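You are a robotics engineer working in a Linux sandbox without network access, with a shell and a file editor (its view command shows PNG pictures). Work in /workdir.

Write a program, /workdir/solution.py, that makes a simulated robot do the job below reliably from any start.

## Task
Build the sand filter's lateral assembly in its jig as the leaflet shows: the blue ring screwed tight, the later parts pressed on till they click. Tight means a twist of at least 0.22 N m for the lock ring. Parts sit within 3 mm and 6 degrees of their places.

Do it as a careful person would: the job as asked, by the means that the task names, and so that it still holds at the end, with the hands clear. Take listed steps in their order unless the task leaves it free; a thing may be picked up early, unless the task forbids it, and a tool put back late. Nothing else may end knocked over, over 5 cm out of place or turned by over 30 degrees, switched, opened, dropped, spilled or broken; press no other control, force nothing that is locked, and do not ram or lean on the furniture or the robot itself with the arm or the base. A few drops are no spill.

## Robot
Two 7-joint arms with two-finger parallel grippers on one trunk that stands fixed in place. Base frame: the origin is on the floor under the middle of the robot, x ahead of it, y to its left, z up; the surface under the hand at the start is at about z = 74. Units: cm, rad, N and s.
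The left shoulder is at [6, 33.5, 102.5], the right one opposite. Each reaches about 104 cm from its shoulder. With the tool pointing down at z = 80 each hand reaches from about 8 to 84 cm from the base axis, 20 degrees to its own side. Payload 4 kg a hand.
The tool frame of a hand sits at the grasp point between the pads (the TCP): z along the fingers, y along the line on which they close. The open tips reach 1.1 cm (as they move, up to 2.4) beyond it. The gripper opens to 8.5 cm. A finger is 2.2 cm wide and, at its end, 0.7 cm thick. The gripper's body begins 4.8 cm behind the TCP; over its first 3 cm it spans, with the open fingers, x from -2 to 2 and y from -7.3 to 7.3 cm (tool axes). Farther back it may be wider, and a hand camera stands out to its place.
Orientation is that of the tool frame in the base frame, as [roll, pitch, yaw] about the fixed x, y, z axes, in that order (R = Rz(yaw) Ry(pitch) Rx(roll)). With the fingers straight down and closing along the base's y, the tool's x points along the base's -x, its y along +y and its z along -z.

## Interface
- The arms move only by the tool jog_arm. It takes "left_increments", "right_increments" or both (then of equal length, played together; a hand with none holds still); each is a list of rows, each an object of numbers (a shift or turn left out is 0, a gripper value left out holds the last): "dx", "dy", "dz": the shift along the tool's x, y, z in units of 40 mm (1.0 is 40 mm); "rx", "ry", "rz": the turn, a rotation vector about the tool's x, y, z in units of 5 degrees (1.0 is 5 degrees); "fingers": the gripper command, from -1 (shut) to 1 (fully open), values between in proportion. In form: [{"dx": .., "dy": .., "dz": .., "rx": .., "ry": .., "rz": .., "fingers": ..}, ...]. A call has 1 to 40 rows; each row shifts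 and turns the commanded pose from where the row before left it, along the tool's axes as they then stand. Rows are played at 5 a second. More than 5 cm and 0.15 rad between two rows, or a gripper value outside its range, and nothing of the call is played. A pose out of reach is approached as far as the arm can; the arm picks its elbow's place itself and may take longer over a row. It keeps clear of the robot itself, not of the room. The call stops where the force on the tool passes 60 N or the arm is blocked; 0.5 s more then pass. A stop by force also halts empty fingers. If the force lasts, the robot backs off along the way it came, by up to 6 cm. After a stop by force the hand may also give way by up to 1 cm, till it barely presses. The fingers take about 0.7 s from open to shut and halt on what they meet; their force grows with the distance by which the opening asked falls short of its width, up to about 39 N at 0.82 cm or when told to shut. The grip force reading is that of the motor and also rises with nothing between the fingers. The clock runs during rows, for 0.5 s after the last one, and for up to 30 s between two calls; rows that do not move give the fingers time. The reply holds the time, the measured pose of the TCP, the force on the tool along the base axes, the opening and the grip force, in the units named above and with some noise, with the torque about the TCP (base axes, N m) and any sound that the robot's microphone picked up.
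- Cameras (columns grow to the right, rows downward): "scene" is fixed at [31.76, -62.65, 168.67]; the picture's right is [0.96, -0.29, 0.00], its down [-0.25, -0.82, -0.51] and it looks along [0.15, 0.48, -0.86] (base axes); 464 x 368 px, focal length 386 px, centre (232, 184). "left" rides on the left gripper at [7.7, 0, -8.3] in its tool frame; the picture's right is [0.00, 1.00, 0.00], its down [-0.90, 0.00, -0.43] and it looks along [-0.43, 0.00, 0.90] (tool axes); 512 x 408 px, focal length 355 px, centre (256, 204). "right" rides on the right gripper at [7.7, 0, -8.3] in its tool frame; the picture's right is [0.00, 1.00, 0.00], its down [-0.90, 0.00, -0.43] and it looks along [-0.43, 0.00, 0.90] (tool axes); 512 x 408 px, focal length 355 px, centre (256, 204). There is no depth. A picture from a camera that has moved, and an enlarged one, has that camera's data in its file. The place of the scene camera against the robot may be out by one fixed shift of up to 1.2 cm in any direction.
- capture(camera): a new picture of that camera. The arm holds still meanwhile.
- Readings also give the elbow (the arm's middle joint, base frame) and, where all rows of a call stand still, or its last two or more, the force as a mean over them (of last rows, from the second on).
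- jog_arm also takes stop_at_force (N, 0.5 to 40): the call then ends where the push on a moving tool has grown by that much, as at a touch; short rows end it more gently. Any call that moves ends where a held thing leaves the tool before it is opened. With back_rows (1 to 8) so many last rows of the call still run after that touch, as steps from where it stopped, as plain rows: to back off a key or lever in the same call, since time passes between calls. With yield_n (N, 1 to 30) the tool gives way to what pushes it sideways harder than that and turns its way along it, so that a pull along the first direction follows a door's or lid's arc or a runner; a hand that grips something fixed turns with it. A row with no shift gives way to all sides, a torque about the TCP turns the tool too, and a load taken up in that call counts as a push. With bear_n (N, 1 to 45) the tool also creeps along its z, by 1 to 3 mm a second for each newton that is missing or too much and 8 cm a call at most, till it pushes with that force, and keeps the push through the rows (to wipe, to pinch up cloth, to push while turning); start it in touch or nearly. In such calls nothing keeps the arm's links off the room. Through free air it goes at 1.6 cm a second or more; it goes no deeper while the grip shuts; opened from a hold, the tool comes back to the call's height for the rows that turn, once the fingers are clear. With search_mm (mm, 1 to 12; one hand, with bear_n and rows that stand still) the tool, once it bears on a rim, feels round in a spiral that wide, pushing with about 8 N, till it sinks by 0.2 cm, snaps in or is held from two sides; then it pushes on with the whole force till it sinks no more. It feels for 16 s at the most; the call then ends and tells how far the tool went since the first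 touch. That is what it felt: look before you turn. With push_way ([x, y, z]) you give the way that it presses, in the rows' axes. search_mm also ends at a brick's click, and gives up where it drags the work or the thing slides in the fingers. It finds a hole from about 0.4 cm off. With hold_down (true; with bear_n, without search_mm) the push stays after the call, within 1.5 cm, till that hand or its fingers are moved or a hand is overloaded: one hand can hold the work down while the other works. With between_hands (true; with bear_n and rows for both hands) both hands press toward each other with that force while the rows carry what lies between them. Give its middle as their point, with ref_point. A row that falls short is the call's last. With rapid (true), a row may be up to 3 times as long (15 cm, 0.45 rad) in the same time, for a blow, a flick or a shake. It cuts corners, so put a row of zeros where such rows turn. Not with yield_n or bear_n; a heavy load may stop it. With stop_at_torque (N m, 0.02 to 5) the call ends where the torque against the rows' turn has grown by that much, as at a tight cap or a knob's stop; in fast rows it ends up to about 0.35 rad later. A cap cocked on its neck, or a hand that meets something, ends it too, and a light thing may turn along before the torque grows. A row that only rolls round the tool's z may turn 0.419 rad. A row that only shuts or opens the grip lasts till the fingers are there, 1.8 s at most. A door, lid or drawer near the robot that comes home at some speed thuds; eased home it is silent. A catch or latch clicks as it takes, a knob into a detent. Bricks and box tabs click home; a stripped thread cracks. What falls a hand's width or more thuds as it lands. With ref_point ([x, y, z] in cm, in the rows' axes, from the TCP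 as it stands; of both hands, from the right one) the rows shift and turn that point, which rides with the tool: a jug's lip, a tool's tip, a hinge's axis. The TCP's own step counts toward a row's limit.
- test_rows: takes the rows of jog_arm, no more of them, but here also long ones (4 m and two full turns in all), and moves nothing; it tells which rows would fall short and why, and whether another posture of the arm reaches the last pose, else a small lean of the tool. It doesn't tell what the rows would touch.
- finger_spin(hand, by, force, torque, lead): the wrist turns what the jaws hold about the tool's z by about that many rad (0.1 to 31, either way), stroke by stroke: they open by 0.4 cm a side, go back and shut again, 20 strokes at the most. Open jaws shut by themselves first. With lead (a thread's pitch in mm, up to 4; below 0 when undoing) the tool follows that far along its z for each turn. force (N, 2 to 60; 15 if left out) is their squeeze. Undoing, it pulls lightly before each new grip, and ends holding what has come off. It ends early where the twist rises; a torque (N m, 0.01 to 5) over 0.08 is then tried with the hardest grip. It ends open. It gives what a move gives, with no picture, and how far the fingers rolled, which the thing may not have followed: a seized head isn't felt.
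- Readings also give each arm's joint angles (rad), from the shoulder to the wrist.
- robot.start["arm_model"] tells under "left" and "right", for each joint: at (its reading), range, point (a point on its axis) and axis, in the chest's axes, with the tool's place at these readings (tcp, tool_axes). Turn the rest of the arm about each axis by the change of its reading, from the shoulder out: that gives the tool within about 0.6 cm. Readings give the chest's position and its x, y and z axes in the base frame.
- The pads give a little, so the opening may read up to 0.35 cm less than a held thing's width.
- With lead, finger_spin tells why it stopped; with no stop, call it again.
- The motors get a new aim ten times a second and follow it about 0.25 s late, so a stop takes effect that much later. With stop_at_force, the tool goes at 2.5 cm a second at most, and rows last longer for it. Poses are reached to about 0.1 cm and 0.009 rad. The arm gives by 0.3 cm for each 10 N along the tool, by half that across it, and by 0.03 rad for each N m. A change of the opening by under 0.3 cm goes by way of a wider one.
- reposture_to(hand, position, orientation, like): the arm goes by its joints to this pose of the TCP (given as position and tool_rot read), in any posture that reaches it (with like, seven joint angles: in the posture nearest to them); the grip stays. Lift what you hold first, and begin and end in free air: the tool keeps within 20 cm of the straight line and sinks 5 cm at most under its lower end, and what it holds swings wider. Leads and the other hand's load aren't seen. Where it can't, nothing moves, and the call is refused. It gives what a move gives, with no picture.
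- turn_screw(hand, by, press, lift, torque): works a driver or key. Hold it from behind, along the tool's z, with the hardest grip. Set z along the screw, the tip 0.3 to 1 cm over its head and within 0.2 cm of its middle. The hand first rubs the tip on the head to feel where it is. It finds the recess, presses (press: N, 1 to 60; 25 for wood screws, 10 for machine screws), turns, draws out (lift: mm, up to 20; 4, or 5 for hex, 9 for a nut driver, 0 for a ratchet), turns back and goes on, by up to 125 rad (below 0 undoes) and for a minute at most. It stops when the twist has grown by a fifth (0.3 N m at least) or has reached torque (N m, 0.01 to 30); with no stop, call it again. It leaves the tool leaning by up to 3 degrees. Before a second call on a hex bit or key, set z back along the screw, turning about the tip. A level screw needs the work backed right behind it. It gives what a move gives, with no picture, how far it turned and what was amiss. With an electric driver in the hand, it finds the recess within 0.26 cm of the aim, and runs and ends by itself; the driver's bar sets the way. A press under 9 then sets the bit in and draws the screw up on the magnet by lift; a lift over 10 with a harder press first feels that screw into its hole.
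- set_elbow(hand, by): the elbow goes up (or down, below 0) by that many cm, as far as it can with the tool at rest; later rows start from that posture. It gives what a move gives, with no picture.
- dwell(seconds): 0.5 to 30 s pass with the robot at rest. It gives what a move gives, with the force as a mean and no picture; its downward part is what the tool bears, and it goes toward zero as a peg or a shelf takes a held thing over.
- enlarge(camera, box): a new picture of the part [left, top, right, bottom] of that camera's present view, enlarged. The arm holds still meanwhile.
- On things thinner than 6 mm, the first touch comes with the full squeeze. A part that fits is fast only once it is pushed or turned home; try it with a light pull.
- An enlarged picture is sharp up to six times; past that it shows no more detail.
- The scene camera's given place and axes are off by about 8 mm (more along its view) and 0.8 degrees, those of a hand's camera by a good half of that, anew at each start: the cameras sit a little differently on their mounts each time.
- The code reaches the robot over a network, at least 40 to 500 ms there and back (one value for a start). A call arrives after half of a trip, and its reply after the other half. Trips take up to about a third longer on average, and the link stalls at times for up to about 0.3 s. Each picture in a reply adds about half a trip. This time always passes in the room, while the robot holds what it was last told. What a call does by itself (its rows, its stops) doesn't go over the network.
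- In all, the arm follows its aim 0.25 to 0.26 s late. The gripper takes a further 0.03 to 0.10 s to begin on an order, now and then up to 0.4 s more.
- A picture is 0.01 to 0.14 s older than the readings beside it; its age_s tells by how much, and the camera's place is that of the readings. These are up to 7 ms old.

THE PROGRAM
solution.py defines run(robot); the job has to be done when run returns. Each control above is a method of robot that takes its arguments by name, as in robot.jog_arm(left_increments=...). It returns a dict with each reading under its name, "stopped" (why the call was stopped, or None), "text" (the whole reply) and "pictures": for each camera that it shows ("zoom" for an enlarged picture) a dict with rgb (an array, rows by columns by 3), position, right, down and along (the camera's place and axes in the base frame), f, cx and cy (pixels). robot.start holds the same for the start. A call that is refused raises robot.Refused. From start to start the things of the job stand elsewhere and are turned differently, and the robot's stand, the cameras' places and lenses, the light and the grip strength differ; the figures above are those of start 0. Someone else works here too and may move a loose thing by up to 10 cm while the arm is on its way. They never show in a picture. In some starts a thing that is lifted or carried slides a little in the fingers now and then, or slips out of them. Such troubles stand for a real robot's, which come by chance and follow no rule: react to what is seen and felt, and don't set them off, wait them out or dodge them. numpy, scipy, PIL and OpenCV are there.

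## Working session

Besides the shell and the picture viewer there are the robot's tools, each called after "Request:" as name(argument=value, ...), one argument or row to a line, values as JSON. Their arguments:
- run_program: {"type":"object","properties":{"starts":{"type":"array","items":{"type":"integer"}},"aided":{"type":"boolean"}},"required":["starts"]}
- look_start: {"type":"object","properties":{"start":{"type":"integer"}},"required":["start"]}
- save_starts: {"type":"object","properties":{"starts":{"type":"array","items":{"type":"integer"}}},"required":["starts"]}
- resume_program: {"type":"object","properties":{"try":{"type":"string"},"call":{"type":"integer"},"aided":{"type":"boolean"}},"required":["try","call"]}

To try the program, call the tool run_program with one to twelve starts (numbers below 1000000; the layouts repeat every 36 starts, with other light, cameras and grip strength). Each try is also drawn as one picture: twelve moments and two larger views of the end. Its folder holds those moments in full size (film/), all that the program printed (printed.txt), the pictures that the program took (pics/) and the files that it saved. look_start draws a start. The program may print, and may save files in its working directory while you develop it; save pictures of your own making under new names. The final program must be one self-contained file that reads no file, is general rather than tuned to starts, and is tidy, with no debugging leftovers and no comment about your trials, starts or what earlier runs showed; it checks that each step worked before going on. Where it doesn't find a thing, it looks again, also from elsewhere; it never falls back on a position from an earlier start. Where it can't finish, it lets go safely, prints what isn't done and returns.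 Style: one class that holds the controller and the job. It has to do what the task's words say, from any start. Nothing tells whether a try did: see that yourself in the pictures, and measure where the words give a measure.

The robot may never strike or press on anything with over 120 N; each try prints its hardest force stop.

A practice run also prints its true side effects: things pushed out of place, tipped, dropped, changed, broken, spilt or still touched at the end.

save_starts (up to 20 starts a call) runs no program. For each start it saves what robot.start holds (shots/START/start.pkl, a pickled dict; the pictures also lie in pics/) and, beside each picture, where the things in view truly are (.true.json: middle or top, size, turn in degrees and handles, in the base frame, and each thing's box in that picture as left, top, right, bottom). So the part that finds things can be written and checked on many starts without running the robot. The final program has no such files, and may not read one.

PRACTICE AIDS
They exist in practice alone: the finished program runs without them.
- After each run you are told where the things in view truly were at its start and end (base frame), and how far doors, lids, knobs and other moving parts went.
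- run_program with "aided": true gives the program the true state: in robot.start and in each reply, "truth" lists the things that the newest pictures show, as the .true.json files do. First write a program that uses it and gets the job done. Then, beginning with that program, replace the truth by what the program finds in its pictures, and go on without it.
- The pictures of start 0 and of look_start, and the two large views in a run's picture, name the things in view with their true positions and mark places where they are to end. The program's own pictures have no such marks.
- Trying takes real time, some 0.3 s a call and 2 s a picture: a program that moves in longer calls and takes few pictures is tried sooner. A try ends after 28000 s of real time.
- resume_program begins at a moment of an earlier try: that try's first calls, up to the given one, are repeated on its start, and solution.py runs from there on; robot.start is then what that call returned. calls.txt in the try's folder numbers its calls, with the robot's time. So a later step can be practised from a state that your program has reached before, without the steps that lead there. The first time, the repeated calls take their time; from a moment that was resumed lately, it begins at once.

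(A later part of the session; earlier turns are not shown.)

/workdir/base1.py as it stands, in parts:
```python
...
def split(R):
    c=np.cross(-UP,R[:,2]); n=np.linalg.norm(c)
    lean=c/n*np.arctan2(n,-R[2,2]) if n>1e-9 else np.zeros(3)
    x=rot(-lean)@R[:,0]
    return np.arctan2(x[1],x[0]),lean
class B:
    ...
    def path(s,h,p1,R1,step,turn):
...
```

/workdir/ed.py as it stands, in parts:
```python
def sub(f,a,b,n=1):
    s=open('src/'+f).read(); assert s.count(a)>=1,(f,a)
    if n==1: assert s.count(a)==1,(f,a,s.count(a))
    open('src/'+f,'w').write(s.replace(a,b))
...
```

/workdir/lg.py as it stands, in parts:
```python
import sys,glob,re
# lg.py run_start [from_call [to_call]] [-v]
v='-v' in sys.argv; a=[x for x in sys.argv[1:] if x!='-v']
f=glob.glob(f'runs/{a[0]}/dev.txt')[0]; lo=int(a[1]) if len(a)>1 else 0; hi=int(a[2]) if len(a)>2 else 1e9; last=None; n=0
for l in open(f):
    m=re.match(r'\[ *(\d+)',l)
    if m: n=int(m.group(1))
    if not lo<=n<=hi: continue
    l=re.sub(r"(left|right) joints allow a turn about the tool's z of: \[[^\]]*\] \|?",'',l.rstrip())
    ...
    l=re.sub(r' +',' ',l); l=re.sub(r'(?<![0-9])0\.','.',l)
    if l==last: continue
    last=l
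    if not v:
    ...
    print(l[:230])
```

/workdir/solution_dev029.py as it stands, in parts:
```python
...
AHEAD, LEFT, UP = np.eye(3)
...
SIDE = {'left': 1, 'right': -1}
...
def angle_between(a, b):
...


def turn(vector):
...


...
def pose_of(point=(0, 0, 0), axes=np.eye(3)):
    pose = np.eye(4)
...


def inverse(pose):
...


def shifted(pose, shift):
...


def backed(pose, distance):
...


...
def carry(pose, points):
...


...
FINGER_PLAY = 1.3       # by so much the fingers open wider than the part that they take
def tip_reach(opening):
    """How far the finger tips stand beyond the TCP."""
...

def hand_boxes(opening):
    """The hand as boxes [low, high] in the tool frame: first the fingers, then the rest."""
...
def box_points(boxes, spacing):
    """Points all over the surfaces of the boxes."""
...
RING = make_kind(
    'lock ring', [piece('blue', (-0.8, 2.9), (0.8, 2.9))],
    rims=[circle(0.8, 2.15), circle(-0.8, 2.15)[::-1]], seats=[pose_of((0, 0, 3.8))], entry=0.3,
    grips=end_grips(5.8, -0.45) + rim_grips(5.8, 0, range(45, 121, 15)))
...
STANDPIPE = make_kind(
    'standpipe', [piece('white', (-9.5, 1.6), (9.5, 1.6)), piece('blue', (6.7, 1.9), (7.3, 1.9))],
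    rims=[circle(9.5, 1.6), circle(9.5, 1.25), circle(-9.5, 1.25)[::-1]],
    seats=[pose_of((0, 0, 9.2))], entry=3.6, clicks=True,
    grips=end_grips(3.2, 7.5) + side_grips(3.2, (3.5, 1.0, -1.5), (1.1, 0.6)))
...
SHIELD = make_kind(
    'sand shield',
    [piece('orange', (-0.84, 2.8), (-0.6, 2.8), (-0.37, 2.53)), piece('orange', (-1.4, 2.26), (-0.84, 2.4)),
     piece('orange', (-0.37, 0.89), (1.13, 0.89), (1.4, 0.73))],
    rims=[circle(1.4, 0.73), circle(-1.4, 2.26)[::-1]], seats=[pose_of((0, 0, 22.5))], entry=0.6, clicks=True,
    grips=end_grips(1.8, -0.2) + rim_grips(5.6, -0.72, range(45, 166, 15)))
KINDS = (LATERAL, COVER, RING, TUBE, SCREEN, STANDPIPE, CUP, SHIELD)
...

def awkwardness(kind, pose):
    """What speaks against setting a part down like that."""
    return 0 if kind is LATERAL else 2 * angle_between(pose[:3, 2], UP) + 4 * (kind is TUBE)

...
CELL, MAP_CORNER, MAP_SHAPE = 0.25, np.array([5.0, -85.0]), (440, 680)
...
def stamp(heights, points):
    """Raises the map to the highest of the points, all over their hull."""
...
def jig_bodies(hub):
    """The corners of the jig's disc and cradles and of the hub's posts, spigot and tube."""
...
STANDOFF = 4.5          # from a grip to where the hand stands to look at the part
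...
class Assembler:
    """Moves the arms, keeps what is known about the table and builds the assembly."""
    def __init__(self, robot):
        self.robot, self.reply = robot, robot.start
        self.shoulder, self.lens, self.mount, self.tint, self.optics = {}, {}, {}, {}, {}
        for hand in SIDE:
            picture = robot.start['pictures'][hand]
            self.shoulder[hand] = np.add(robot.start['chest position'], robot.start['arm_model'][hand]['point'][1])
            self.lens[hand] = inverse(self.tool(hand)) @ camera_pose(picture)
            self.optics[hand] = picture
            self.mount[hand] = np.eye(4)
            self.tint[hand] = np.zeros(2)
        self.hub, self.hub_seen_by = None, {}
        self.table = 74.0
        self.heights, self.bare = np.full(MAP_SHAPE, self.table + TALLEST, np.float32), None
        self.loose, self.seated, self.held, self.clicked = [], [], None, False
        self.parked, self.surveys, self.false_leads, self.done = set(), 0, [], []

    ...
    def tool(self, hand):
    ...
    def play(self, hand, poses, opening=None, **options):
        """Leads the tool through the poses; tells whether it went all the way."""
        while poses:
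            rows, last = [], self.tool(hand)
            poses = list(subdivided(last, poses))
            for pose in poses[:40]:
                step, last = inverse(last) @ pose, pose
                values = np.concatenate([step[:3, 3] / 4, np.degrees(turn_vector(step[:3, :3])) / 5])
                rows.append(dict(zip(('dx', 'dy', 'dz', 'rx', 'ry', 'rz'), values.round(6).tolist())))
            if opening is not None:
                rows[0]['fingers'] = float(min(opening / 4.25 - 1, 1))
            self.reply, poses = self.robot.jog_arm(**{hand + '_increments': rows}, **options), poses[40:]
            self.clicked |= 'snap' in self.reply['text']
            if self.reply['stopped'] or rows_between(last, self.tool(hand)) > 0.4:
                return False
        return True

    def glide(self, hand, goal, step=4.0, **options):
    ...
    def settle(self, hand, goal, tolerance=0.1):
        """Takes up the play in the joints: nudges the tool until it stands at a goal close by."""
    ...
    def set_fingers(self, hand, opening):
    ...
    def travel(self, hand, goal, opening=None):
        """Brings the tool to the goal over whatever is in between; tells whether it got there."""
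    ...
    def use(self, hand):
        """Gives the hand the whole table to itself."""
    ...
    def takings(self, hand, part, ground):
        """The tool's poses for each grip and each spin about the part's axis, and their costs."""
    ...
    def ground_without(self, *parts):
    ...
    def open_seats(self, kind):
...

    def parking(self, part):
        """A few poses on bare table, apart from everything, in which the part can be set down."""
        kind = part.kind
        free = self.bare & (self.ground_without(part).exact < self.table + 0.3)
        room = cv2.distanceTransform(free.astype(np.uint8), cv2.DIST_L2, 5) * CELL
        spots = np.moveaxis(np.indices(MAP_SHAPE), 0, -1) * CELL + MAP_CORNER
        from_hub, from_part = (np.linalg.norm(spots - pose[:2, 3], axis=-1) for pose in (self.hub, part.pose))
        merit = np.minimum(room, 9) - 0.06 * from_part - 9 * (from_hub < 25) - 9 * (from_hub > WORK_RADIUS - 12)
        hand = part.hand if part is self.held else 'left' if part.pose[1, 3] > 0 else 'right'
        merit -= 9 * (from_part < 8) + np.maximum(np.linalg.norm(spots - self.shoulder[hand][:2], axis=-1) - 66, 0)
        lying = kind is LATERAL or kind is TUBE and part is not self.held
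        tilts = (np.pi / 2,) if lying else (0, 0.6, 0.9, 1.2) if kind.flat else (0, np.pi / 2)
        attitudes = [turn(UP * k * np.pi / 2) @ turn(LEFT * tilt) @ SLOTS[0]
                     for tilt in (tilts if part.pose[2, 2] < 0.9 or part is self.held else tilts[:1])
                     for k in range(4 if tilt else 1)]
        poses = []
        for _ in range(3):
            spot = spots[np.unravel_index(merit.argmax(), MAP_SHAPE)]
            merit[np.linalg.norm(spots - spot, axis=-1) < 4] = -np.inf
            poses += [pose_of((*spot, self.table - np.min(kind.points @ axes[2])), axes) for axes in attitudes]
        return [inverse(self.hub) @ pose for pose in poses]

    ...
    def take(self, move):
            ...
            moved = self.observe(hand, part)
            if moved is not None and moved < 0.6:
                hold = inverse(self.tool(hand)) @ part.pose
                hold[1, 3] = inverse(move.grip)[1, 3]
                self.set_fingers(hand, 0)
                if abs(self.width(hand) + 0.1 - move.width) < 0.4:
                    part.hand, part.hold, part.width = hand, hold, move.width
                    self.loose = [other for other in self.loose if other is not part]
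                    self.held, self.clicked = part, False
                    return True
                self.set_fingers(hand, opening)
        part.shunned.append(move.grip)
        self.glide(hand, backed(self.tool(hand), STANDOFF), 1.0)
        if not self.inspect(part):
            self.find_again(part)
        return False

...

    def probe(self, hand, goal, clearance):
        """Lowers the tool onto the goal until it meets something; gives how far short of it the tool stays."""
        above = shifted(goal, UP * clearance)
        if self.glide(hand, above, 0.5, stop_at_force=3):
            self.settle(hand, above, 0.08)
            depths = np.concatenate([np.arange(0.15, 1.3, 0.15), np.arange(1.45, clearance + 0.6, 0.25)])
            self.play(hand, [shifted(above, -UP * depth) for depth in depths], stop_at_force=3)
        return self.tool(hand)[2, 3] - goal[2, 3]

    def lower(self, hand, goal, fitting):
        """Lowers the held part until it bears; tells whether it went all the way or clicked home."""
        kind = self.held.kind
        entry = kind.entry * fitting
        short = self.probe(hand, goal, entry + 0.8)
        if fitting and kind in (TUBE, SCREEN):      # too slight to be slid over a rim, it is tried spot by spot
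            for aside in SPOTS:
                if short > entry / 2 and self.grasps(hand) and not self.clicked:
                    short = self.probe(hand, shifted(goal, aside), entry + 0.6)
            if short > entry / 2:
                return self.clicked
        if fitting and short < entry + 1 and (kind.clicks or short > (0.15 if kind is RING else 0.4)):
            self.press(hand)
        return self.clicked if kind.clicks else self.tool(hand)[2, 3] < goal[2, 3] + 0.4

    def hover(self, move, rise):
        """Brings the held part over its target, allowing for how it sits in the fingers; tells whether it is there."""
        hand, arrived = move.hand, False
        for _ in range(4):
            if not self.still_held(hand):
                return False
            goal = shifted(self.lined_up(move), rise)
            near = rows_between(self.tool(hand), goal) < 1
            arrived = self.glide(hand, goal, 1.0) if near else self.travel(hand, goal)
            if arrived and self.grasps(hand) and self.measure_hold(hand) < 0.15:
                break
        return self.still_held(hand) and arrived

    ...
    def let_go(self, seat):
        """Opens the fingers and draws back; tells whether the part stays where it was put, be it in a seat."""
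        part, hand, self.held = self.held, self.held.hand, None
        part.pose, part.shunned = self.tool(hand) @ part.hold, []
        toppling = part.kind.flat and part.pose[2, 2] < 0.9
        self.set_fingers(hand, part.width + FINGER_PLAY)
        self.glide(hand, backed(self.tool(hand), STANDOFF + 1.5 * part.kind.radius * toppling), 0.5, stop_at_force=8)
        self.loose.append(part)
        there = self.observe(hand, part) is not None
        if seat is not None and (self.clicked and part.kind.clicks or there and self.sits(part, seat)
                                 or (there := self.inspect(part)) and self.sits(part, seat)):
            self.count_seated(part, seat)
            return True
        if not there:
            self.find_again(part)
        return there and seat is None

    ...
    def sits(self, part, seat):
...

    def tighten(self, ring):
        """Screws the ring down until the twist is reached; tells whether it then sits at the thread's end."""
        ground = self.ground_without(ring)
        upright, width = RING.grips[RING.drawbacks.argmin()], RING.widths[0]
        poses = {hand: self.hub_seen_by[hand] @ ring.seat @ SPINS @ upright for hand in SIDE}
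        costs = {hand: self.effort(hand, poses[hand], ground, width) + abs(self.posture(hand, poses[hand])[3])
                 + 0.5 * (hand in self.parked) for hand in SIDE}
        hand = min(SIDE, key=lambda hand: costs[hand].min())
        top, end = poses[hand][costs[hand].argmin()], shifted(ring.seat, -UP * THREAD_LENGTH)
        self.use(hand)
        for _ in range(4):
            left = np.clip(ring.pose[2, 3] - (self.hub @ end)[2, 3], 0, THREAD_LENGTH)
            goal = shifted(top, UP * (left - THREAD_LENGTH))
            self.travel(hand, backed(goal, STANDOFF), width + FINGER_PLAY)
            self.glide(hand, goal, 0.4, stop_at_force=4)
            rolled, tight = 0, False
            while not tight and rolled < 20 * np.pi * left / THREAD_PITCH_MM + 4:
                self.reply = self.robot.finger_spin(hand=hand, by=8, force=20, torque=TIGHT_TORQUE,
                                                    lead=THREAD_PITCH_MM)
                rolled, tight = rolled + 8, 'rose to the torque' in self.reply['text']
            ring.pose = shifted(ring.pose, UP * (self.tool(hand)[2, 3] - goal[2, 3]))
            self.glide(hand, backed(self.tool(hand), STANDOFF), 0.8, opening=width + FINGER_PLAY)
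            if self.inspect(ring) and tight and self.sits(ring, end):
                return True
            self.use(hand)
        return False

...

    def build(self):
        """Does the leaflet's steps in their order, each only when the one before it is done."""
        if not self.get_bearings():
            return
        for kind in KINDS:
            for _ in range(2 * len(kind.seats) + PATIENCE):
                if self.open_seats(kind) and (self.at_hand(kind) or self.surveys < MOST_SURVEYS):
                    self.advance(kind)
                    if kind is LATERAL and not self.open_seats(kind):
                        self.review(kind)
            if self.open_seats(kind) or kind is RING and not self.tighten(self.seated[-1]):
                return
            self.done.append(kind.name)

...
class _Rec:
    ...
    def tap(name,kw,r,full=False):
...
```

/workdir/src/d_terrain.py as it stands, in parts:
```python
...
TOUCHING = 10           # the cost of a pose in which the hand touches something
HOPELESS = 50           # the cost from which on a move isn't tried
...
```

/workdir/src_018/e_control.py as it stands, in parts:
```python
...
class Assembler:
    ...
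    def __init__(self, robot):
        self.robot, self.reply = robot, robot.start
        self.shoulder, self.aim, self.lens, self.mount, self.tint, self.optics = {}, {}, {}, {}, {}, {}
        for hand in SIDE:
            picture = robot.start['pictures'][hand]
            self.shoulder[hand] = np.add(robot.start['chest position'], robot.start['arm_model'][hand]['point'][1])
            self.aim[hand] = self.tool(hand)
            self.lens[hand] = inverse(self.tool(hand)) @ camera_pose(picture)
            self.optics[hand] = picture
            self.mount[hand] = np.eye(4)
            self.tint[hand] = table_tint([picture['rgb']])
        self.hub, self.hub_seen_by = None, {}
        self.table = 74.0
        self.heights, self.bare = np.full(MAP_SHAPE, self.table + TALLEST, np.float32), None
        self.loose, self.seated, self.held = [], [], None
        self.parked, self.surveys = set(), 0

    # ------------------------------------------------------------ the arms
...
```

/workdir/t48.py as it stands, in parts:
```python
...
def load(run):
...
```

Request:
run_program(
  starts=[3,76],
  aided=true,
)

```text
start 3: the program ran to its end; ended at 413 s after 167 calls; force stops 0; side effects: none; picture: runs/032_start3/film.png
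truly, at the start (base frame, cm): slotted lateral middle [34.1, 34.6, 76.1], turned 94.0 degrees; slotted lateral middle [41.5, 31.1, 76.2], turned 91.0 degrees; slotted lateral middle [40.8, 55.9, 75.2], turned 179.0 degrees; slotted lateral middle [48.4, 35.7, 76.1], turned 94.0 degrees; slotted lateral middle [36.8, -3.2, 75.2], turned 147.0 degrees; slotted lateral middle [42.7, -34.2, 75.2], turned -86.0 degrees; slotted lateral middle [30.8, -14.6, 75.2], turned -84.0 degrees; slotted lateral middle [57.7, -15.6, 75.2], turned -71.0 degrees; hub cover middle [64.1, 38.1, 74.9], turned -108.0 degrees; lock ring middle [64.4, 53.1, 74.8], turned -147.0 degrees; standpipe middle [58.4, -34.3, 83.5], turned 101.0 degrees; air bleed tube middle [63.7, -8.7, 82.0], turned -92.0 degrees; bleed screen middle [34.9, -26.2, 75.3], turned -110.0 degrees; diffuser cup middle [50.2, -30.6, 76.5], turned 162.0 degrees; sand shield middle [52.2, 52.3, 75.4], turned -67.0 degrees; lateral board middle [41.2, 35.1, 74.6], turned -86.0 degrees
truly, at the end (base frame, cm): slotted lateral middle [34.1, 34.6, 76.1], turned 94.0 degrees; slotted lateral middle [41.5, 31.1, 76.2], turned 91.0 degrees; slotted lateral middle [40.8, 55.9, 75.2], turned 179.0 degrees; slotted lateral middle [48.4, 35.7, 76.1], turned 94.0 degrees; slotted lateral middle [36.8, -3.2, 75.2], turned 147.0 degrees; slotted lateral middle [42.7, -34.2, 75.2], turned -86.0 degrees; slotted lateral middle [30.8, -14.6, 75.2], turned -84.0 degrees; slotted lateral middle [57.7, -15.6, 75.2], turned -71.0 degrees; hub cover middle [64.1, 38.1, 74.9], turned -108.0 degrees; lock ring middle [64.4, 53.1, 74.8], turned -147.0 degrees; standpipe middle [49.5, 9.5, 87.7], turned 146.0 degrees; air bleed tube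 middle [63.7, -8.7, 82.0], turned -92.0 degrees; bleed screen middle [34.9, -26.2, 75.3], turned -110.0 degrees; diffuser cup middle [49.5, 9.5, 97.7], turned -156.0 degrees; sand shield middle [49.5, 9.5, 101.0], turned -115.0 degrees; sample tube middle [45.5, 65.0, 77.8], turned -90.0 degrees
Not done: lateral, hub cover, lock ring, air bleed tube, bleed screen, standpipe, diffuser cup, sand shield
clock 413.0 calls 167

start 76: the program ran to its end; ended at 400 s after 177 calls; force stops 0; side effects: none; picture: runs/032_start76/film.png
truly, at the start (base frame, cm): slotted lateral middle [28.4, 32.0, 76.1], turned 55.0 degrees; slotted lateral middle [35.1, 26.9, 76.1], turned 96.0 degrees; slotted lateral middle [36.4, 18.5, 75.2], turned -4.0 degrees; slotted lateral middle [44.8, 25.2, 76.1], turned -79.0 degrees; slotted lateral middle [28.9, -15.0, 75.6], turned 92.0 degrees; slotted lateral middle [61.0, -14.4, 75.2], turned 13.0 degrees; slotted lateral middle [66.0, -31.6, 75.2], turned -74.0 degrees; slotted lateral middle [46.7, -24.2, 76.1], turned -85.0 degrees; hub cover middle [59.0, 26.3, 74.9], turned -48.0 degrees; lock ring middle [53.3, 40.7, 74.8], turned -34.0 degrees; standpipe middle [55.2, 2.2, 84.7], turned -32.0 degrees; air bleed tube middle [55.7, -23.8, 82.0], turned -85.0 degrees; bleed screen middle [46.1, -35.8, 75.3], turned -96.0 degrees; diffuser cup middle [35.9, -38.9, 76.5], turned -165.0 degrees; sand shield middle [42.5, 45.7, 75.4], turned 125.0 degrees; filter hub middle [44.5, -0.5, 78.5], turned -90.0 degrees
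truly, at the end (base frame, cm): slotted lateral middle [28.4, 32.0, 76.1], turned 55.0 degrees; slotted lateral middle [35.1, 26.9, 76.1], turned 96.0 degrees; slotted lateral middle [36.4, 18.5, 75.2], turned -4.0 degrees; slotted lateral middle [44.8, 25.2, 76.1], turned -79.0 degrees; slotted lateral middle [28.9, -15.0, 75.6], turned 92.0 degrees; slotted lateral middle [61.0, -14.4, 75.2], turned 13.0 degrees; slotted lateral middle [66.0, -31.6, 75.2], turned -74.0 degrees; slotted lateral middle [46.7, -24.2, 76.1], turned -85.0 degrees; hub cover middle [59.0, 26.3, 74.9], turned -48.0 degrees; lock ring middle [53.3, 40.7, 74.8], turned -34.0 degrees; standpipe middle [44.5, -0.4, 87.7], turned -30.0 degrees; air bleed tube middle [55.7, -23.8, 82.0], turned -85.0 degrees; bleed screen middle [46.1, -35.8, 75.3], turned -96.0 degrees; diffuser cup middle [44.5, -0.4, 97.7], turned -120.0 degrees; sand shield middle [44.5, -0.4, 101.0], turned 75.0 degrees; sample tube middle [40.5, 55.0, 77.8], turned -90.0 degrees
Not done: lateral, hub cover, lock ring, air bleed tube, bleed screen, standpipe, diffuser cup, sand shield
clock 400.2 calls 177
```

```bash
cd /workdir; for s in 3 76; do echo == $s; grep "EXP\|lower" runs/032_start$s/dev.txt | sed "s/'//g" | cut -c1-250; done
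```

```text
== 3
[105  279]   lower True (-0.03,0.06,0.06)
[120  311]   lower True (-0.06,0.08,0.09)
[137  350] EXP over [49.42, 9.72, 103.67] [0.5, 0.0, -0.3] 1.7 [] {ipe: [49.5, 9.5, 87.7], cup: [49.5, 9.5, 97.7], eld: [49.5, 9.6, 101.5], hub: [49.5, 9.5, 78.5]}
[138  352] EXP released [49.43, 9.72, 103.67] [0.7, -0.2, -0.6] 3.14 [] {ipe: [49.5, 9.5, 87.7], cup: [49.5, 9.5, 97.7], eld: [49.5, 9.5, 101.2], hub: [49.5, 9.5, 78.5]}
[139  354] EXP up [49.37, 9.69, 106.27] [-0.1, -0.3, 0.2] 3.14 [] {ipe: [49.5, 9.5, 87.7], cup: [49.5, 9.5, 97.7], eld: [49.5, 9.5, 101.2], hub: [49.5, 9.5, 78.5]}
[140  355] EXP shut [49.37, 9.69, 106.26] [0.3, 0.3, -0.4] 0.02 [] {ipe: [49.5, 9.5, 87.7], cup: [49.5, 9.5, 97.7], eld: [49.5, 9.5, 101.2], hub: [49.5, 9.5, 78.5]}
[141  359] EXP poke [49.38, 9.69, 104.83] [-0.3, 0.0, 0.8] 0.02 [heard: snap, stopped in row 16 (left hand): the force] {ipe: [49.5, 9.5, 87.7], cup: [49.5, 9.5, 97.7], eld: [49.5, 9.5, 101.0], hub: [49.5, 9.5, 78.5]}
[145  366] EXP regrip [49.43, 9.69, 103.32] [-0.2, 0.3, 0.4] 1.8 [] {ipe: [49.5, 9.5, 87.7], cup: [49.5, 9.5, 97.7], eld: [49.5, 9.5, 101.0], hub: [49.5, 9.5, 78.5]}
[146  367] EXP provoke 0.3 0 [49.44, 9.71, 103.52] [-0.7, -0.3, -1.8] 1.8 [] {ipe: [49.5, 9.5, 87.9], cup: [49.5, 9.5, 97.9], eld: [49.5, 9.5, 101.2], hub: [49.5, 9.5, 78.7]}
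[147  368] EXP provoke 0.3 0.25 [49.64, 9.68, 103.57] [-0.1, -0.2, -3.0] 1.8 [] {ipe: [49.6, 9.5, 87.9], cup: [49.7, 9.5, 98.0], eld: [49.7, 9.5, 101.3], hub: [49.6, 9.5, 78.7]}
[148  369] EXP provoke 0.6 0.4 [49.85, 9.67, 103.99] [-0.4, 0.6, -3.3] 1.8 [] {ipe: [49.9, 9.5, 88.4], cup: [49.9, 9.5, 98.4], eld: [49.9, 9.5, 101.7], hub: [49.8, 9.5, 79.2]}
[149  370] EXP provoke 0.3 -0.5 [48.93, 9.7, 103.86] [1.0, 0.5, 0.7] 1.8 [heard: pop] {ipe: [49.3, 9.5, 87.8], cup: [49.1, 9.5, 98.3], eld: [49.0, 9.5, 101.6], hub: [49.4, 9.5, 78.6]}
[150  372] EXP lift1.2 [49.4, 9.66, 104.32] [-0.3, 0.2, 0.0] 1.8 [] {ipe: [49.5, 9.5, 87.7], cup: [49.5, 9.5, 98.7], eld: [49.5, 9.5, 102.1], hub: [49.5, 9.5, 78.5]}
[151  374] EXP down [49.38, 9.65, 103.44] [-0.9, 0.4, -0.2] 1.8 [stopped in row 10 (left hand): the force] {ipe: [49.5, 9.5, 87.7], cup: [49.5, 9.5, 97.9], eld: [49.5, 9.5, 101.2], hub: [49.5, 9.5, 78.5]}
[152  377] EXP lift4 [49.39, 9.68, 107.34] [0.2, -0.5, 0.1] 1.8 [] {ipe: [49.5, 9.5, 87.7], cup: [49.5, 9.5, 101.7], eld: [49.5, 9.5, 105.0], hub: [49.5, 9.5, 78.5]}
[153  381] EXP down [49.44, 9.66, 105.09] [-0.5, 0.1, -0.1] 1.8 [stopped in row 17 (left hand): the force] {ipe: [49.5, 9.5, 87.7], cup: [49.5, 9.5, 99.5], eld: [49.5, 9.5, 102.8], hub: [49.5, 9.5, 78.5]}
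[154  383] EXP open [49.48, 9.66, 105.14] [0.2, -0.7, -0.4] 6.87 [] {ipe: [49.5, 9.5, 87.7], cup: [49.5, 9.5, 97.8], eld: [49.5, 9.5, 101.2], hub: [49.5, 9.5, 78.5]}
[156  388] EXP at cup [49.44, 9.69, 100.33] [-0.5, 0.4, 1.2] 6.87 [] {ipe: [49.5, 9.5, 87.7], cup: [49.5, 9.5, 97.8], eld: [49.5, 9.5, 101.2], hub: [49.5, 9.5, 78.5]}
[157  389] EXP cup gripped [49.44, 9.69, 100.34] [-0.2, 0.4, 1.2] 5.55 [] {ipe: [49.5, 9.5, 87.7], cup: [49.5, 9.5, 97.8], eld: [49.5, 9.5, 101.2], hub: [49.5, 9.5, 78.5]}
[158  391] EXP push3 [49.39, 9.66, 100.22] [-0.5, -0.4, -0.2] 5.55 [heard: snap, stopped in row 4 (left hand): the force ] {ipe: [49.5, 9.5, 87.7], cup: [49.5, 9.5, 97.7], eld: [49.5, 9.5, 101.0], hub: [49.5, 9.5, 78.5]}
[159  392] EXP open [49.39, 9.66, 100.22] [-0.6, -0.4, -0.3] 6.98 [] {ipe: [49.5, 9.5, 87.7], cup: [49.5, 9.5, 97.7], eld: [49.5, 9.5, 101.0], hub: [49.5, 9.5, 78.5]}
[161  396] EXP regrip [49.41, 9.65, 103.29] [-0.6, -0.5, -0.5] 1.77 [] {ipe: [49.5, 9.5, 87.7], cup: [49.5, 9.5, 97.7], eld: [49.5, 9.5, 101.0], hub: [49.5, 9.5, 78.5]}
[162  400] EXP test pull [49.48, 9.63, 103.59] [0.7, -0.5, -3.3] 1.77 [] {ipe: [49.5, 9.5, 88.0], cup: [49.6, 9.5, 98.0], eld: [49.6, 9.5, 101.3], hub: [49.5, 9.5, 78.8]}
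== 76
[109  267]   lower True (-0.01,0.03,0.02)
[125  297]   lower True (0.03,-0.01,-0.00)
[145  340] EXP over [44.53, -1.02, 103.52] [0.4, 0.4, 0.1] 1.78 [] {ipe: [44.5, -0.5, 87.7], cup: [44.5, -0.5, 97.7], eld: [44.6, -0.5, 101.3], hub: [44.5, -0.5, 78.5]}
[146  341] EXP released [44.53, -1.02, 103.53] [-0.5, 0.6, 0.1] 3.18 [] {ipe: [44.5, -0.5, 87.7], cup: [44.5, -0.5, 97.7], eld: [44.6, -0.5, 101.2], hub: [44.5, -0.5, 78.5]}
[147  343] EXP up [44.48, -1.01, 106.3] [-0.3, 0.5, 0.7] 3.18 [] {ipe: [44.5, -0.5, 87.7], cup: [44.5, -0.5, 97.7], eld: [44.6, -0.5, 101.2], hub: [44.5, -0.5, 78.5]}
[148  345] EXP shut [44.48, -1.0, 106.3] [0.0, 0.2, 0.7] 0.02 [] {ipe: [44.5, -0.5, 87.7], cup: [44.5, -0.5, 97.7], eld: [44.6, -0.5, 101.2], hub: [44.5, -0.5, 78.5]}
[149  349] EXP poke [44.49, -1.19, 104.9] [-0.3, 0.8, 0.3] 0.02 [heard: snap, stopped in row 17 (left hand): the force] {ipe: [44.5, -0.5, 87.7], cup: [44.5, -0.5, 97.7], eld: [44.5, -0.5, 101.0], hub: [44.5, -0.5, 78.5]}
[153  355] EXP regrip [44.43, -1.14, 103.3] [0.1, 0.3, 2.5] 1.76 [] {ipe: [44.5, -0.5, 87.7], cup: [44.5, -0.5, 97.7], eld: [44.5, -0.5, 101.0], hub: [44.5, -0.5, 78.5]}
[154  356] EXP provoke 0.3 0 [44.42, -1.14, 103.5] [-0.6, 0.3, -0.4] 1.76 [heard: pop] {ipe: [44.5, -0.5, 87.7], cup: [44.5, -0.5, 97.7], eld: [44.5, -0.5, 101.3], hub: [44.5, -0.5, 78.5]}
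[155  358] EXP lift1.2 [44.35, -1.15, 104.55] [0.1, 1.0, 0.1] 1.76 [] {ipe: [44.5, -0.5, 87.7], cup: [44.5, -0.5, 97.7], eld: [44.4, -0.5, 102.3], hub: [44.5, -0.5, 78.5]}
[156  361] EXP down [44.42, -1.09, 103.27] [-0.6, 0.5, -1.4] 1.76 [heard: snap, stopped in row 10 (left hand): the force] {ipe: [44.5, -0.5, 87.7], cup: [44.5, -0.5, 97.7], eld: [44.5, -0.5, 101.0], hub: [44.5, -0.5, 78.5]}
[157  362] EXP open [44.49, -1.11, 103.31] [0.2, -0.3, -0.1] 3.16 [] {ipe: [44.5, -0.5, 87.7], cup: [44.5, -0.5, 97.7], eld: [44.5, -0.5, 101.0], hub: [44.5, -0.5, 78.5]}
[159  364] EXP regrip [44.39, -1.09, 103.32] [0.8, 0.3, 0.3] 1.81 [] {ipe: [44.5, -0.5, 87.7], cup: [44.5, -0.5, 97.7], eld: [44.5, -0.5, 101.0], hub: [44.5, -0.5, 78.5]}
[160  365] EXP provoke 0.3 0 [44.39, -1.11, 103.43] [-1.3, 0.2, -2.3] 1.81 [] {ipe: [44.5, -0.5, 87.8], cup: [44.5, -0.5, 97.8], eld: [44.5, -0.5, 101.1], hub: [44.5, -0.5, 78.6]}
[161  366] EXP provoke 0.3 0.25 [44.61, -1.1, 103.6] [-1.8, -0.4, -2.9] 1.81 [] {ipe: [44.6, -0.5, 88.0], cup: [44.7, -0.5, 98.0], eld: [44.7, -0.4, 101.3], hub: [44.6, -0.5, 78.8]}
[162  367] EXP provoke 0.6 0.4 [44.89, -1.14, 104.12] [-0.5, 0.0, -1.2] 1.76 [heard: pop] {ipe: [44.7, -0.5, 87.8], cup: [44.9, -0.5, 98.5], eld: [45.0, -0.5, 101.8], hub: [44.6, -0.5, 78.6]}
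[163  370] EXP back [44.42, -1.03, 103.42] [0.4, -0.7, 1.2] 1.76 [stopped in row 8 (left hand): the force ] {ipe: [44.5, -0.5, 87.7], cup: [44.5, -0.4, 97.8], eld: [44.5, -0.4, 101.2], hub: [44.5, -0.5, 78.5]}
[164  371] EXP open [44.41, -1.03, 103.41] [-0.5, 0.0, -0.1] 6.91 [] {ipe: [44.5, -0.5, 87.7], cup: [44.5, -0.5, 97.8], eld: [44.5, -0.5, 101.2], hub: [44.5, -0.5, 78.5]}
[166  375] EXP at cup [44.49, -1.02, 100.21] [0.8, 0.8, -0.2] 6.91 [] {ipe: [44.5, -0.5, 87.7], cup: [44.5, -0.5, 97.8], eld: [44.5, -0.5, 101.2], hub: [44.5, -0.5, 78.5]}
[167  377] EXP cup gripped [44.48, -1.02, 100.23] [-0.9, 0.0, 0.5] 5.51 [] {ipe: [44.5, -0.5, 87.7], cup: [44.6, -0.4, 97.8], eld: [44.6, -0.5, 101.2], hub: [44.5, -0.5, 78.5]}
[168  378] EXP push3 [44.5, -1.08, 100.09] [-1.0, 0.5, 0.2] 5.51 [heard: snap, pop, stopped in row 5 (left hand): the force ] {ipe: [44.5, -0.5, 87.7], cup: [44.5, -0.5, 97.7], eld: [44.6, -0.5, 101.0], hub: [44.5, -0.5, 78.5]}
[169  379] EXP open [44.5, -1.08, 100.09] [0.7, -0.7, -0.6] 6.97 [] {ipe: [44.5, -0.5, 87.7], cup: [44.5, -0.5, 97.7], eld: [44.6, -0.5, 101.0], hub: [44.5, -0.5, 78.5]}
[171  383] EXP regrip [44.41, -1.09, 103.25] [-0.1, -0.4, 0.5] 1.74 [heard: snap] {ipe: [44.5, -0.5, 87.7], cup: [44.5, -0.5, 97.7], eld: [44.5, -0.5, 101.0], hub: [44.5, -0.5, 78.5]}
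[172  386] EXP test pull [44.45, -1.01, 103.54] [0.2, -0.9, -3.0] 1.74 [] {ipe: [44.5, -0.4, 88.0], cup: [44.5, -0.4, 98.0], eld: [44.5, -0.4, 101.3], hub: [44.5, -0.4, 78.8]}
```

```bash
cd /workdir; cat > t50.py <<'E'
from t48 import load
import glob,re,collections,os
C=collections.Counter()
for run in sorted(glob.glob('runs/019_*')+glob.glob('runs/02*_*')):
    if not os.path.exists(run+'/log.pkl'): continue
    L=load(run[5:]); s=p=0
    for n,name,kw,r in L:
        for l in r.get('text','').split('\n'):
            if l.startswith('heard'):
                for w in l[6:].split(','): C[name,w.strip()]+=1
            elif 'pop' in l or 'snap' in l: C['other',l[:80]]+=1
        s+=r.get('text','').count('snap'); p+=r.get('text','').count('pop')
    done='complete' in open(run+'/printed.txt').read()
    if s!=5 or p: print(run,s,p,done)
print(C); print([k for k in L[5][3]])
E
python3 t50.py; grep -n "snap\|pop" runs/019_start9/dev.txt | cut -c1-150; python3 lg.py 019_start9 325 349 | cut -c1-160; sed -n 1,146p src/a_head.py | grep -n "^def \|^class \|^[A-Z_, ]* =" 
```

```text
runs/019_start3 5 1 True
runs/019_start7 1 0 False
runs/019_start8 5 1 True
runs/019_start9 1 1 False
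runs/020_start1 0 0 False
runs/020_start13 0 0 False
runs/020_start18 0 0 False
runs/020_start19 0 0 False
runs/020_start5 2 0 False
runs/020_start6 0 0 False
runs/020_start7 0 0 False
runs/020_start9 0 0 False
runs/022_start36 0 0 False
runs/022_start37 0 0 False
runs/022_start38 0 0 False
runs/022_start39 0 0 False
runs/022_start40 0 0 False
runs/022_start42 2 0 False
runs/022_start44 0 0 False
runs/022_start46 1 0 False
runs/023_start36 0 0 False
runs/023_start42 1 0 False
runs/023_start44 3 0 False
runs/024_start46 1 0 False
runs/024_start72 0 0 False
runs/029_start76 5 1 True
Counter({('jog_arm', 'snap'): 207, ('jog_arm', 'thud'): 13, ('jog_arm', 'pop'): 4})
['stopped', 'text', 'clock', 'left_position', 'left_tool_rot', 'left_wrist_force', 'left_torque', 'left_gripper_width', 'left_grasp_force', 'left_joint angles', 'left_elbow', 'right_position', 'right_tool_rot', 'right_wrist_force', 'right_torque', 'right_gripper_width', 'right_grasp_force', 'right_joint angles', 'right_elbow', "right joints allow a turn about the tool's z of", 'chest position', 'chest axes', 'truth', 'pictures']
363:[250  671]     ~ jog_arm search right joints allow a turn about the tool's z of: [4.189, -3.665] | the right tool went since the first touch: [0.1
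427:[369  990]     ~ jog_arm  left joints allow a turn about the tool's z of: [3.491, -3.491] | heard: pop
[331 851] ~ search the right went: [.04, -.04, -.13]
[331 869] lower False (-.04,.08,.66)
[332 874] PUT False
[332 874] PUT_AWAY
[333 879] UNTANGLE [1.45, 1.306, .92, .967, .031, .675, 1.915]
[335 886] UNTANGLE [1.454, 1.3, .937, .96, -.007, .698, 1.93]
[336 889] TRAVEL SHORT (58.86,26.87,115.44) (59.07,25.25,82.19) [1.318, 1.0, .878, .456, .084, 1.225, 2.18]
[337 893] UNTANGLE [1.438, 1.295, .909, .955, .037, .695, 1.92]
[339 899] UNTANGLE [1.445, 1.302, .923, .948, .017, .698, 1.927]
[340 902] TRAVEL SHORT (59.11,26.94,116.15) (59.07,25.25,82.19) [1.323, .998, .909, .459, .066, 1.211, 2.183]
[341 906] UNTANGLE [1.454, 1.293, .929, .983, .007, .677, 1.939]
[343 913] UNTANGLE [1.449, 1.302, .934, .967, .002, .686, 1.937]
[344 915] TRAVEL SHORT (59.51,26.47,116.03) (59.07,25.25,82.19) [1.281, 1.009, .86, .391, .077, 1.271, 2.21]
[345 919] UNTANGLE [1.45, 1.299, .925, .977, .026, .672, 1.916]
[347 926] UNTANGLE [1.442, 1.293, .902, .965, .049, .681, 1.913]
[348 928] TRAVEL SHORT (59.36,26.37,115.98) (59.07,25.25,82.19) [1.302, .998, .88, .435, .075, 1.241, 2.21]
[348 928] PUT False
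[349 932] UNTANGLE [1.407, 1.333, .897, .824, .01, .709, 1.84]
18:AHEAD, LEFT, UP = np.eye(3)
19:FLIP = np.diag([1.0, -1.0, -1.0, 1.0])
20:SIDE = {'left': 1, 'right': -1}
21:OTHER = {'left': 'right', 'right': 'left'}
26:def unit(vector):
30:def dot(a, b):
34:def level(azimuth):
38:def bearing(vector):
42:def wrap(angle):
46:def angle_between(a, b):
50:def turn(vector):
54:def turn_vector(matrix):
58:def swing(a, b):
64:def pose_of(point=(0, 0, 0), axes=np.eye(3)):
70:def inverse(pose):
74:def shifted(pose, shift):
78:def backed(pose, distance):
82:def spun(angle):
86:def level_spin(pose):
91:def carry(pose, points):
95:def gap(a, b):
99:def rows_between(a, b):
104:def subdivided(last, poses):
114:def thinned(poses):
123:def tool_axes(azimuth, lean):
128:def azimuth_and_lean(pose):
133:def circle(height, radius, corners=48, offset=0.0):
138:def resample(loop, lengths, spacing):
```

```bash
cd /workdir; cat ed.py; cp -r src src_029; cat > e10.py <<'E'
from ed import *
sub(E,"""        self.loose, self.seated, self.held, self.clicked = [], [], None, False
""","""        self.loose, self.seated, self.held = [], [], None
        self.clicked, self.catches = False, 0       # whether the part in hand has clicked; how many catches hold
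""")
sub(E,"""            self.clicked |= 'snap' in self.reply['text']
""","""            self.clicked |= 'snap' in self.reply['text']
            self.catches += self.reply['text'].count('snap') - self.reply['text'].count('pop')
""")
sub(J,"self.held, self.clicked = part, False","self.held, self.clicked = part, self.catches > len(self.clicked_on())")
sub(J,'''    def parking(self, part):''','''    def clicked_on(self):
        """The seated parts that a catch has to hold, the newest first."""
        return [part for part in reversed(self.seated) if part.kind.clicks]

    def parking(self, part):''')
sub(J,"def probe(self, hand, goal, clearance):","def probe(self, hand, goal, clearance, beyond=0.6):")
sub(J,"""            depths = np.concatenate([np.arange(0.15, 1.3, 0.15), np.arange(1.45, clearance + 0.6, 0.25)])
            self.play(hand, [shifted(above, -UP * depth) for depth in depths], stop_at_force=3)
""","""            stroke = clearance + beyond
            depths = np.concatenate([np.arange(0.15, min(stroke, 1.3), 0.15), np.arange(1.45, stroke, 0.25)])
            self.play(hand, [shifted(above, -UP * depth) for depth in depths], stop_at_force=3)
""")
sub(J,"""        short = self.probe(hand, goal, entry + 0.8)
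""","""        if fitting and kind is SHIELD:      # only laid on: if it clicked in the grip, it might tug the cup loose
            return self.probe(hand, goal, entry + 0.8, beyond=-0.3) < entry
        short = self.probe(hand, goal, entry + 0.8)
""")
sub(J,'''    def hover(self, move, rise):''','''    def tap(self, hand, kind, seat):
        """Presses on the top of a part that lies in its seat, with the shut finger tips."""
        top = carry(self.hub_seen_by[hand] @ seat, UP * kind.half_length)
        self.set_fingers(hand, 0)
        self.probe(hand, backed(pose_of(top, self.tool(hand)[:3, :3]), tip_reach(0)), 1.0)
        self.glide(hand, shifted(self.tool(hand), UP * STANDOFF), 1.0)

    def hover(self, move, rise):''')
sub(J,"""        if seat is not None and (self.clicked and part.kind.clicks or there and self.sits(part, seat)
""","""        if seat is not None and part.kind is SHIELD and not self.clicked:
            self.tap(hand, SHIELD, seat)
        if seat is not None and (self.clicked if part.kind.clicks else there and self.sits(part, seat)
""")
sub(J,'''    def tighten(self, ring):''','''    def push_home(self, part):
        """Grips a seated part where those on top of it leave room, and pushes it down."""
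        kind, choices = part.kind, []
        riders = [other for other in self.clicked_on()
                  if other.seat[0, 3] == part.seat[0, 3] and other.seat[2, 3] > part.seat[2, 3]]
        blocked = [any(in_the_way(rider, part.pose @ pose, width) for rider in riders)
                   for pose, width in zip(kind.grips, kind.widths)]
        for hand in SIDE:
            there = Record(kind=kind, pose=self.hub_seen_by[hand] @ part.seat, shunned=[])
            poses, cost = self.takings(hand, there, self.ground_without(part, *riders))
            cost[blocked] += HOPELESS
            which, spin = np.unravel_index(cost.argmin(), cost.shape)
            choices.append((cost.min(), hand, poses[which, spin], kind.widths[which] + FINGER_PLAY))
        cost, hand, goal, opening = min(choices)
        self.use(hand)
        if cost < TOUCHING and self.travel(hand, backed(goal, 2 * STANDOFF), opening):
            if self.glide(hand, goal, 0.4, stop_at_force=3):
                self.settle(hand, goal, 0.08)
                self.set_fingers(hand, 0)
                self.glide(hand, shifted(goal, -0.6 * UP), 0.1, stop_at_force=8 if kind is STANDPIPE else 3)
                self.set_fingers(hand, opening)
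            self.glide(hand, backed(goal, 2 * STANDOFF), 0.5, stop_at_force=8)

    def tighten(self, ring):''')
sub(J,'''    def build(self):''','''    def secure(self):
        """Pushes the clicked parts home again while one is heard to have sprung loose; tells whether all hold."""
        parts = self.clicked_on()
        for part in 2 * parts[:2] + 2 * parts:
            if self.catches < len(parts):
                self.push_home(part)
        return self.catches >= len(parts)

    def build(self):''')
sub(J,"if self.open_seats(kind) or kind is RING and not self.tighten(self.seated[-1]):","if self.open_seats(kind) or kind is RING and not self.tighten(self.seated[-1]) or not self.secure():")
sub(M,'''def awkwardness(kind, pose):''','''def in_the_way(part, tool, width):
    """Whether the hand would meet the part in closing to that width."""
    spots = carry(inverse(part.pose) @ tool, box_points(hand_boxes(width), 0.4))
    return np.any((np.hypot(*spots[:, :2].T) < part.kind.radius - 0.1) & (abs(spots[:, 2]) < part.kind.half_length + 1))


def awkwardness(kind, pose):''')
E
python3 e10.py; cat src/d_terrain.py | sed -n 55,100p; awk 'length>120' src/*.py
```

```text
def sub(f,a,b,n=1):
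    s=open('src/'+f).read(); assert s.count(a)>=1,(f,a)
    if n==1: assert s.count(a)==1,(f,a,s.count(a))
    open('src/'+f,'w').write(s.replace(a,b))
def swap(f,start,end,new):
    s=open('src/'+f).read(); i=s.index(start); j=s.index(end,i) if end else len(s)
    open('src/'+f,'w').write(s[:i]+new+s[j:])
E,J,S,V,M,T,H='e_control.py','f_job.py','d_search.py','c_vision.py','b_models.py','d_terrain.py','a_head.py'
    table = hub[2, 3] - HUB_HEIGHT
    index = np.indices(MAP_SHAPE)[:, ::2, ::2]
    spots = np.column_stack([index.reshape(2, -1).T * CELL + MAP_CORNER, np.full(index[0].size, table)])
    strange = [strange_things(view, hub, parts) for view in views]
    wood, bare = (share_shown(views, [view.masks[name] for view in views], spots) > 0.45 for name in ('wood', 'table'))
    rises, solid = np.zeros(len(spots)), share_shown(views, strange, spots) > 0.9
    for rise in range(1, TALLEST):
        rises[solid] = rise
        solid[solid] = ~(share_shown(views, strange, spots[solid] + UP * rise) < 0.9)
    wood, bare, rises = (cv2.resize(image.reshape(index[0].shape).astype(np.float32), MAP_SHAPE[::-1],
                                    interpolation=cv2.INTER_NEAREST) for image in (wood, bare, rises))
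    wood = cv2.morphologyEx(wood, cv2.MORPH_OPEN, disc(2))
    heights = np.maximum(cv2.morphologyEx(rises, cv2.MORPH_OPEN, disc(1)), wood * BOARD_HEIGHT) + np.float32(table)
    for body in jig_bodies(hub):
        stamp(heights, body)
    return heights, cv2.morphologyEx(bare, cv2.MORPH_CLOSE, disc(2)) > 0


def with_parts(heights, parts):
    """The map with these parts on it, also widened by several margins."""
    heights = heights.copy()
    for part in parts:
        for body in part.kind.pieces:
            stamp(heights, carry(part.pose, body.points))
    return Record(exact=heights, close=cv2.dilate(heights, disc(2)), wide=cv2.dilate(heights, disc(9)),
                  widest=cv2.dilate(heights, np.ones((45, 45), np.uint8)))


def sinking(heights, poses, points):
    """For each pose, how deep each of the points that ride on it lies in the map."""
    moved = points @ poses[:, :3, :3].transpose(0, 2, 1) + poses[:, None, :3, 3]
    return heights[map_index(moved)] - moved[..., 2]


def crowding(ground, poses, width):
    """For each pose of a hand about a part of that width: 0 with room to spare, over TOUCHING if it has none."""
    boxes = hand_boxes(width + FINGER_PLAY)
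    fingers = np.vstack([box_points(boxes[:4], 0.75), box_points(hand_boxes(width)[:2], 1.2)])
    body = box_points(boxes[4:], 1.6)
    touch = np.hstack([sinking(ground.exact, poses, fingers) + 0.15, sinking(ground.close, poses, body) + 0.3])
    touch = np.clip(touch, 0, 1).sum(axis=1)
    near_fingers = np.clip(sinking(ground.close, poses, fingers).max(axis=1) + 0.3, 0, 1)
    near_body = np.clip(sinking(ground.wide, poses, body).max(axis=1) + 1, 0, 2)
    return TOUCHING * (touch > 0) + 3 * np.sqrt(touch) + 1.5 * near_fingers + 2 * near_body
```

```bash
cd /workdir; cat > t51.py <<'E'
from dv import *
d,L=load('029_start76')
a=Assembler(Record(start=L[0][3]))
for x,y in ((44.5,-0.5),(62,-6),(62,10),(50,10)):
    a.hub=pose_of((x,y,78.5),turn(UP*np.pi)); a.hub_seen_by={h:a.hub for h in SIDE}
    a.heights=np.full(MAP_SHAPE,74,np.float32)
    for b in jig_bodies(a.hub): stamp(a.heights,b)
    a.use=lambda h:None
    for upto in (5,7,8):
        a.seated=[Record(kind=k,seat=s,pose=a.hub@s) for k in KINDS[:upto] for s in k.seats]
        for p in a.clicked_on():
            out=[]
            a.travel=lambda h,g,o:out.append((h,backed(g,-9)[:3,3].round(1),round(np.degrees(angle_between(g[:3,2],-UP))),round(o-1.3,2)))
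            t=time.time(); a.push_home(p); print((x,y),upto,p.kind.name,out,round(time.time()-t,1))
E
python3 t51.py; python3 -c "
import pickle;print(pickle.load(open('/workdir/runs/029_start76/cal.pkl','rb'))['hub']['left'].round(2))"
```

```text
(44.5, -0.5) 5 bleed screen [('left', array([41.2, -0.3, 92. ]), 10, np.float64(1.6))] 0.1
(44.5, -0.5) 5 air bleed tube [('right', array([38.6, -0.2, 85.6]), 45, np.float64(0.76))] 1.2
(44.5, -0.5) 7 diffuser cup [('left', array([ 44.5,  -0.5, 100.3]), 0, np.float64(5.6))] 0.1
(44.5, -0.5) 7 standpipe [('left', array([45.5,  0.5, 89.6]), 60, np.float64(3.2))] 1.6
(44.5, -0.5) 7 bleed screen [('right', array([38.8, -0.5, 92.4]), 45, np.float64(1.6))] 0.1
(44.5, -0.5) 7 air bleed tube [('right', array([38.6, -0.5, 85.6]), 45, np.float64(0.76))] 1.4
(44.5, -0.5) 8 sand shield [('left', array([ 44.5,  -0.5, 103.2]), 0, np.float64(1.8))] 0.1
(44.5, -0.5) 8 diffuser cup [('left', array([ 44.5,  -0.5, 100.3]), 0, np.float64(5.6))] 0.7
(44.5, -0.5) 8 standpipe [('left', array([45.5,  0.5, 89.6]), 60, np.float64(3.2))] 2.8
(44.5, -0.5) 8 bleed screen [('right', array([38.8, -0.5, 92.4]), 45, np.float64(1.6))] 0.1
(44.5, -0.5) 8 air bleed tube [('right', array([38.6, -0.5, 85.6]), 45, np.float64(0.76))] 1.4
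(62, -6) 5 bleed screen [('left', array([58.3, -5.6, 92. ]), 10, np.float64(1.6))] 0.1
(62, -6) 5 air bleed tube [('right', array([57. , -4.2, 85.6]), 45, np.float64(0.76))] 1.5
(62, -6) 7 diffuser cup [('right', array([ 61.7,  -5.8, 100.4]), 10, np.float64(5.6))] 0.1
(62, -6) 7 standpipe [('right', array([62.8, -7.8, 92.3]), 60, np.float64(3.2))] 1.7
(62, -6) 7 bleed screen [('left', array([56.3, -6.3, 92.4]), 45, np.float64(1.6))] 0.1
(62, -6) 7 air bleed tube [('left', array([56.1, -6. , 85.6]), 45, np.float64(0.76))] 1.3
(62, -6) 8 sand shield [('right', array([ 61.6,  -5.9, 103.4]), 10, np.float64(1.8))] 0.1
(62, -6) 8 diffuser cup [('right', array([ 61.7,  -5.8, 100.4]), 10, np.float64(5.6))] 0.7
(62, -6) 8 standpipe [('right', array([62.8, -7.8, 92.3]), 60, np.float64(3.2))] 2.9
(62, -6) 8 bleed screen [('left', array([56.3, -6.3, 92.4]), 45, np.float64(1.6))] 0.1
(62, -6) 8 air bleed tube [('left', array([56.1, -6. , 85.6]), 45, np.float64(0.76))] 1.4
(62, 10) 5 bleed screen [('left', array([58.6, 10.3, 92. ]), 10, np.float64(1.6))] 0.1
(62, 10) 5 air bleed tube [('left', array([57. ,  8.2, 85.6]), 45, np.float64(0.76))] 1.3
(62, 10) 7 diffuser cup [('left', array([ 62. ,  10. , 100.3]), 0, np.float64(5.6))] 0.1
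(62, 10) 7 standpipe [('left', array([62.8, 11.8, 92.3]), 60, np.float64(3.2))] 1.7
(62, 10) 7 bleed screen [('right', array([56.3, 10. , 92.4]), 45, np.float64(1.6))] 0.1
(62, 10) 7 air bleed tube [('right', array([56.1, 10. , 85.6]), 45, np.float64(0.76))] 1.3
(62, 10) 8 sand shield [('left', array([ 61.9,  10.4, 103.4]), 10, np.float64(1.8))] 0.1
(62, 10) 8 diffuser cup [('left', array([ 62. ,  10. , 100.3]), 0, np.float64(5.6))] 0.7
(62, 10) 8 standpipe [('left', array([62.8, 11.8, 92.3]), 60, np.float64(3.2))] 2.7
(62, 10) 8 bleed screen [('right', array([56.3, 10. , 92.4]), 45, np.float64(1.6))] 0.1
(62, 10) 8 air bleed tube [('right', array([56.1, 10. , 85.6]), 45, np.float64(0.76))] 1.3
(50, 10) 5 bleed screen [('left', array([46.6, 10.3, 92. ]), 10, np.float64(1.6))] 0.1
(50, 10) 5 air bleed tube [('left', array([44.5,  8.7, 85.6]), 45, np.float64(0.76))] 1.3
(50, 10) 7 diffuser cup [('left', array([ 50. ,  10. , 100.3]), 0, np.float64(5.6))] 0.1
(50, 10) 7 standpipe [('right', array([51.2,  8.4, 92.3]), 60, np.float64(3.2))] 1.6
(50, 10) 7 bleed screen [('left', array([44.4,  9.5, 92.4]), 45, np.float64(1.6))] 0.1
(50, 10) 7 air bleed tube [('right', array([44.1, 10. , 85.6]), 45, np.float64(0.76))] 1.3
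(50, 10) 8 sand shield [('left', array([ 50. ,  10. , 103.2]), 0, np.float64(1.8))] 0.1
(50, 10) 8 diffuser cup [('left', array([ 50. ,  10. , 100.3]), 0, np.float64(5.6))] 0.6
(50, 10) 8 standpipe [('right', array([51.2,  8.4, 92.3]), 60, np.float64(3.2))] 2.9
(50, 10) 8 bleed screen [('left', array([44.4,  9.5, 92.4]), 45, np.float64(1.6))] 0.1
(50, 10) 8 air bleed tube [('right', array([44.1, 10. , 85.6]), 45, np.float64(0.76))] 1.5
[[-1.    0.   -0.   44.6 ]
 [-0.   -1.    0.   -0.51]
 [-0.    0.    1.   78.48]
 [ 0.    0.    0.    1.  ]]
```

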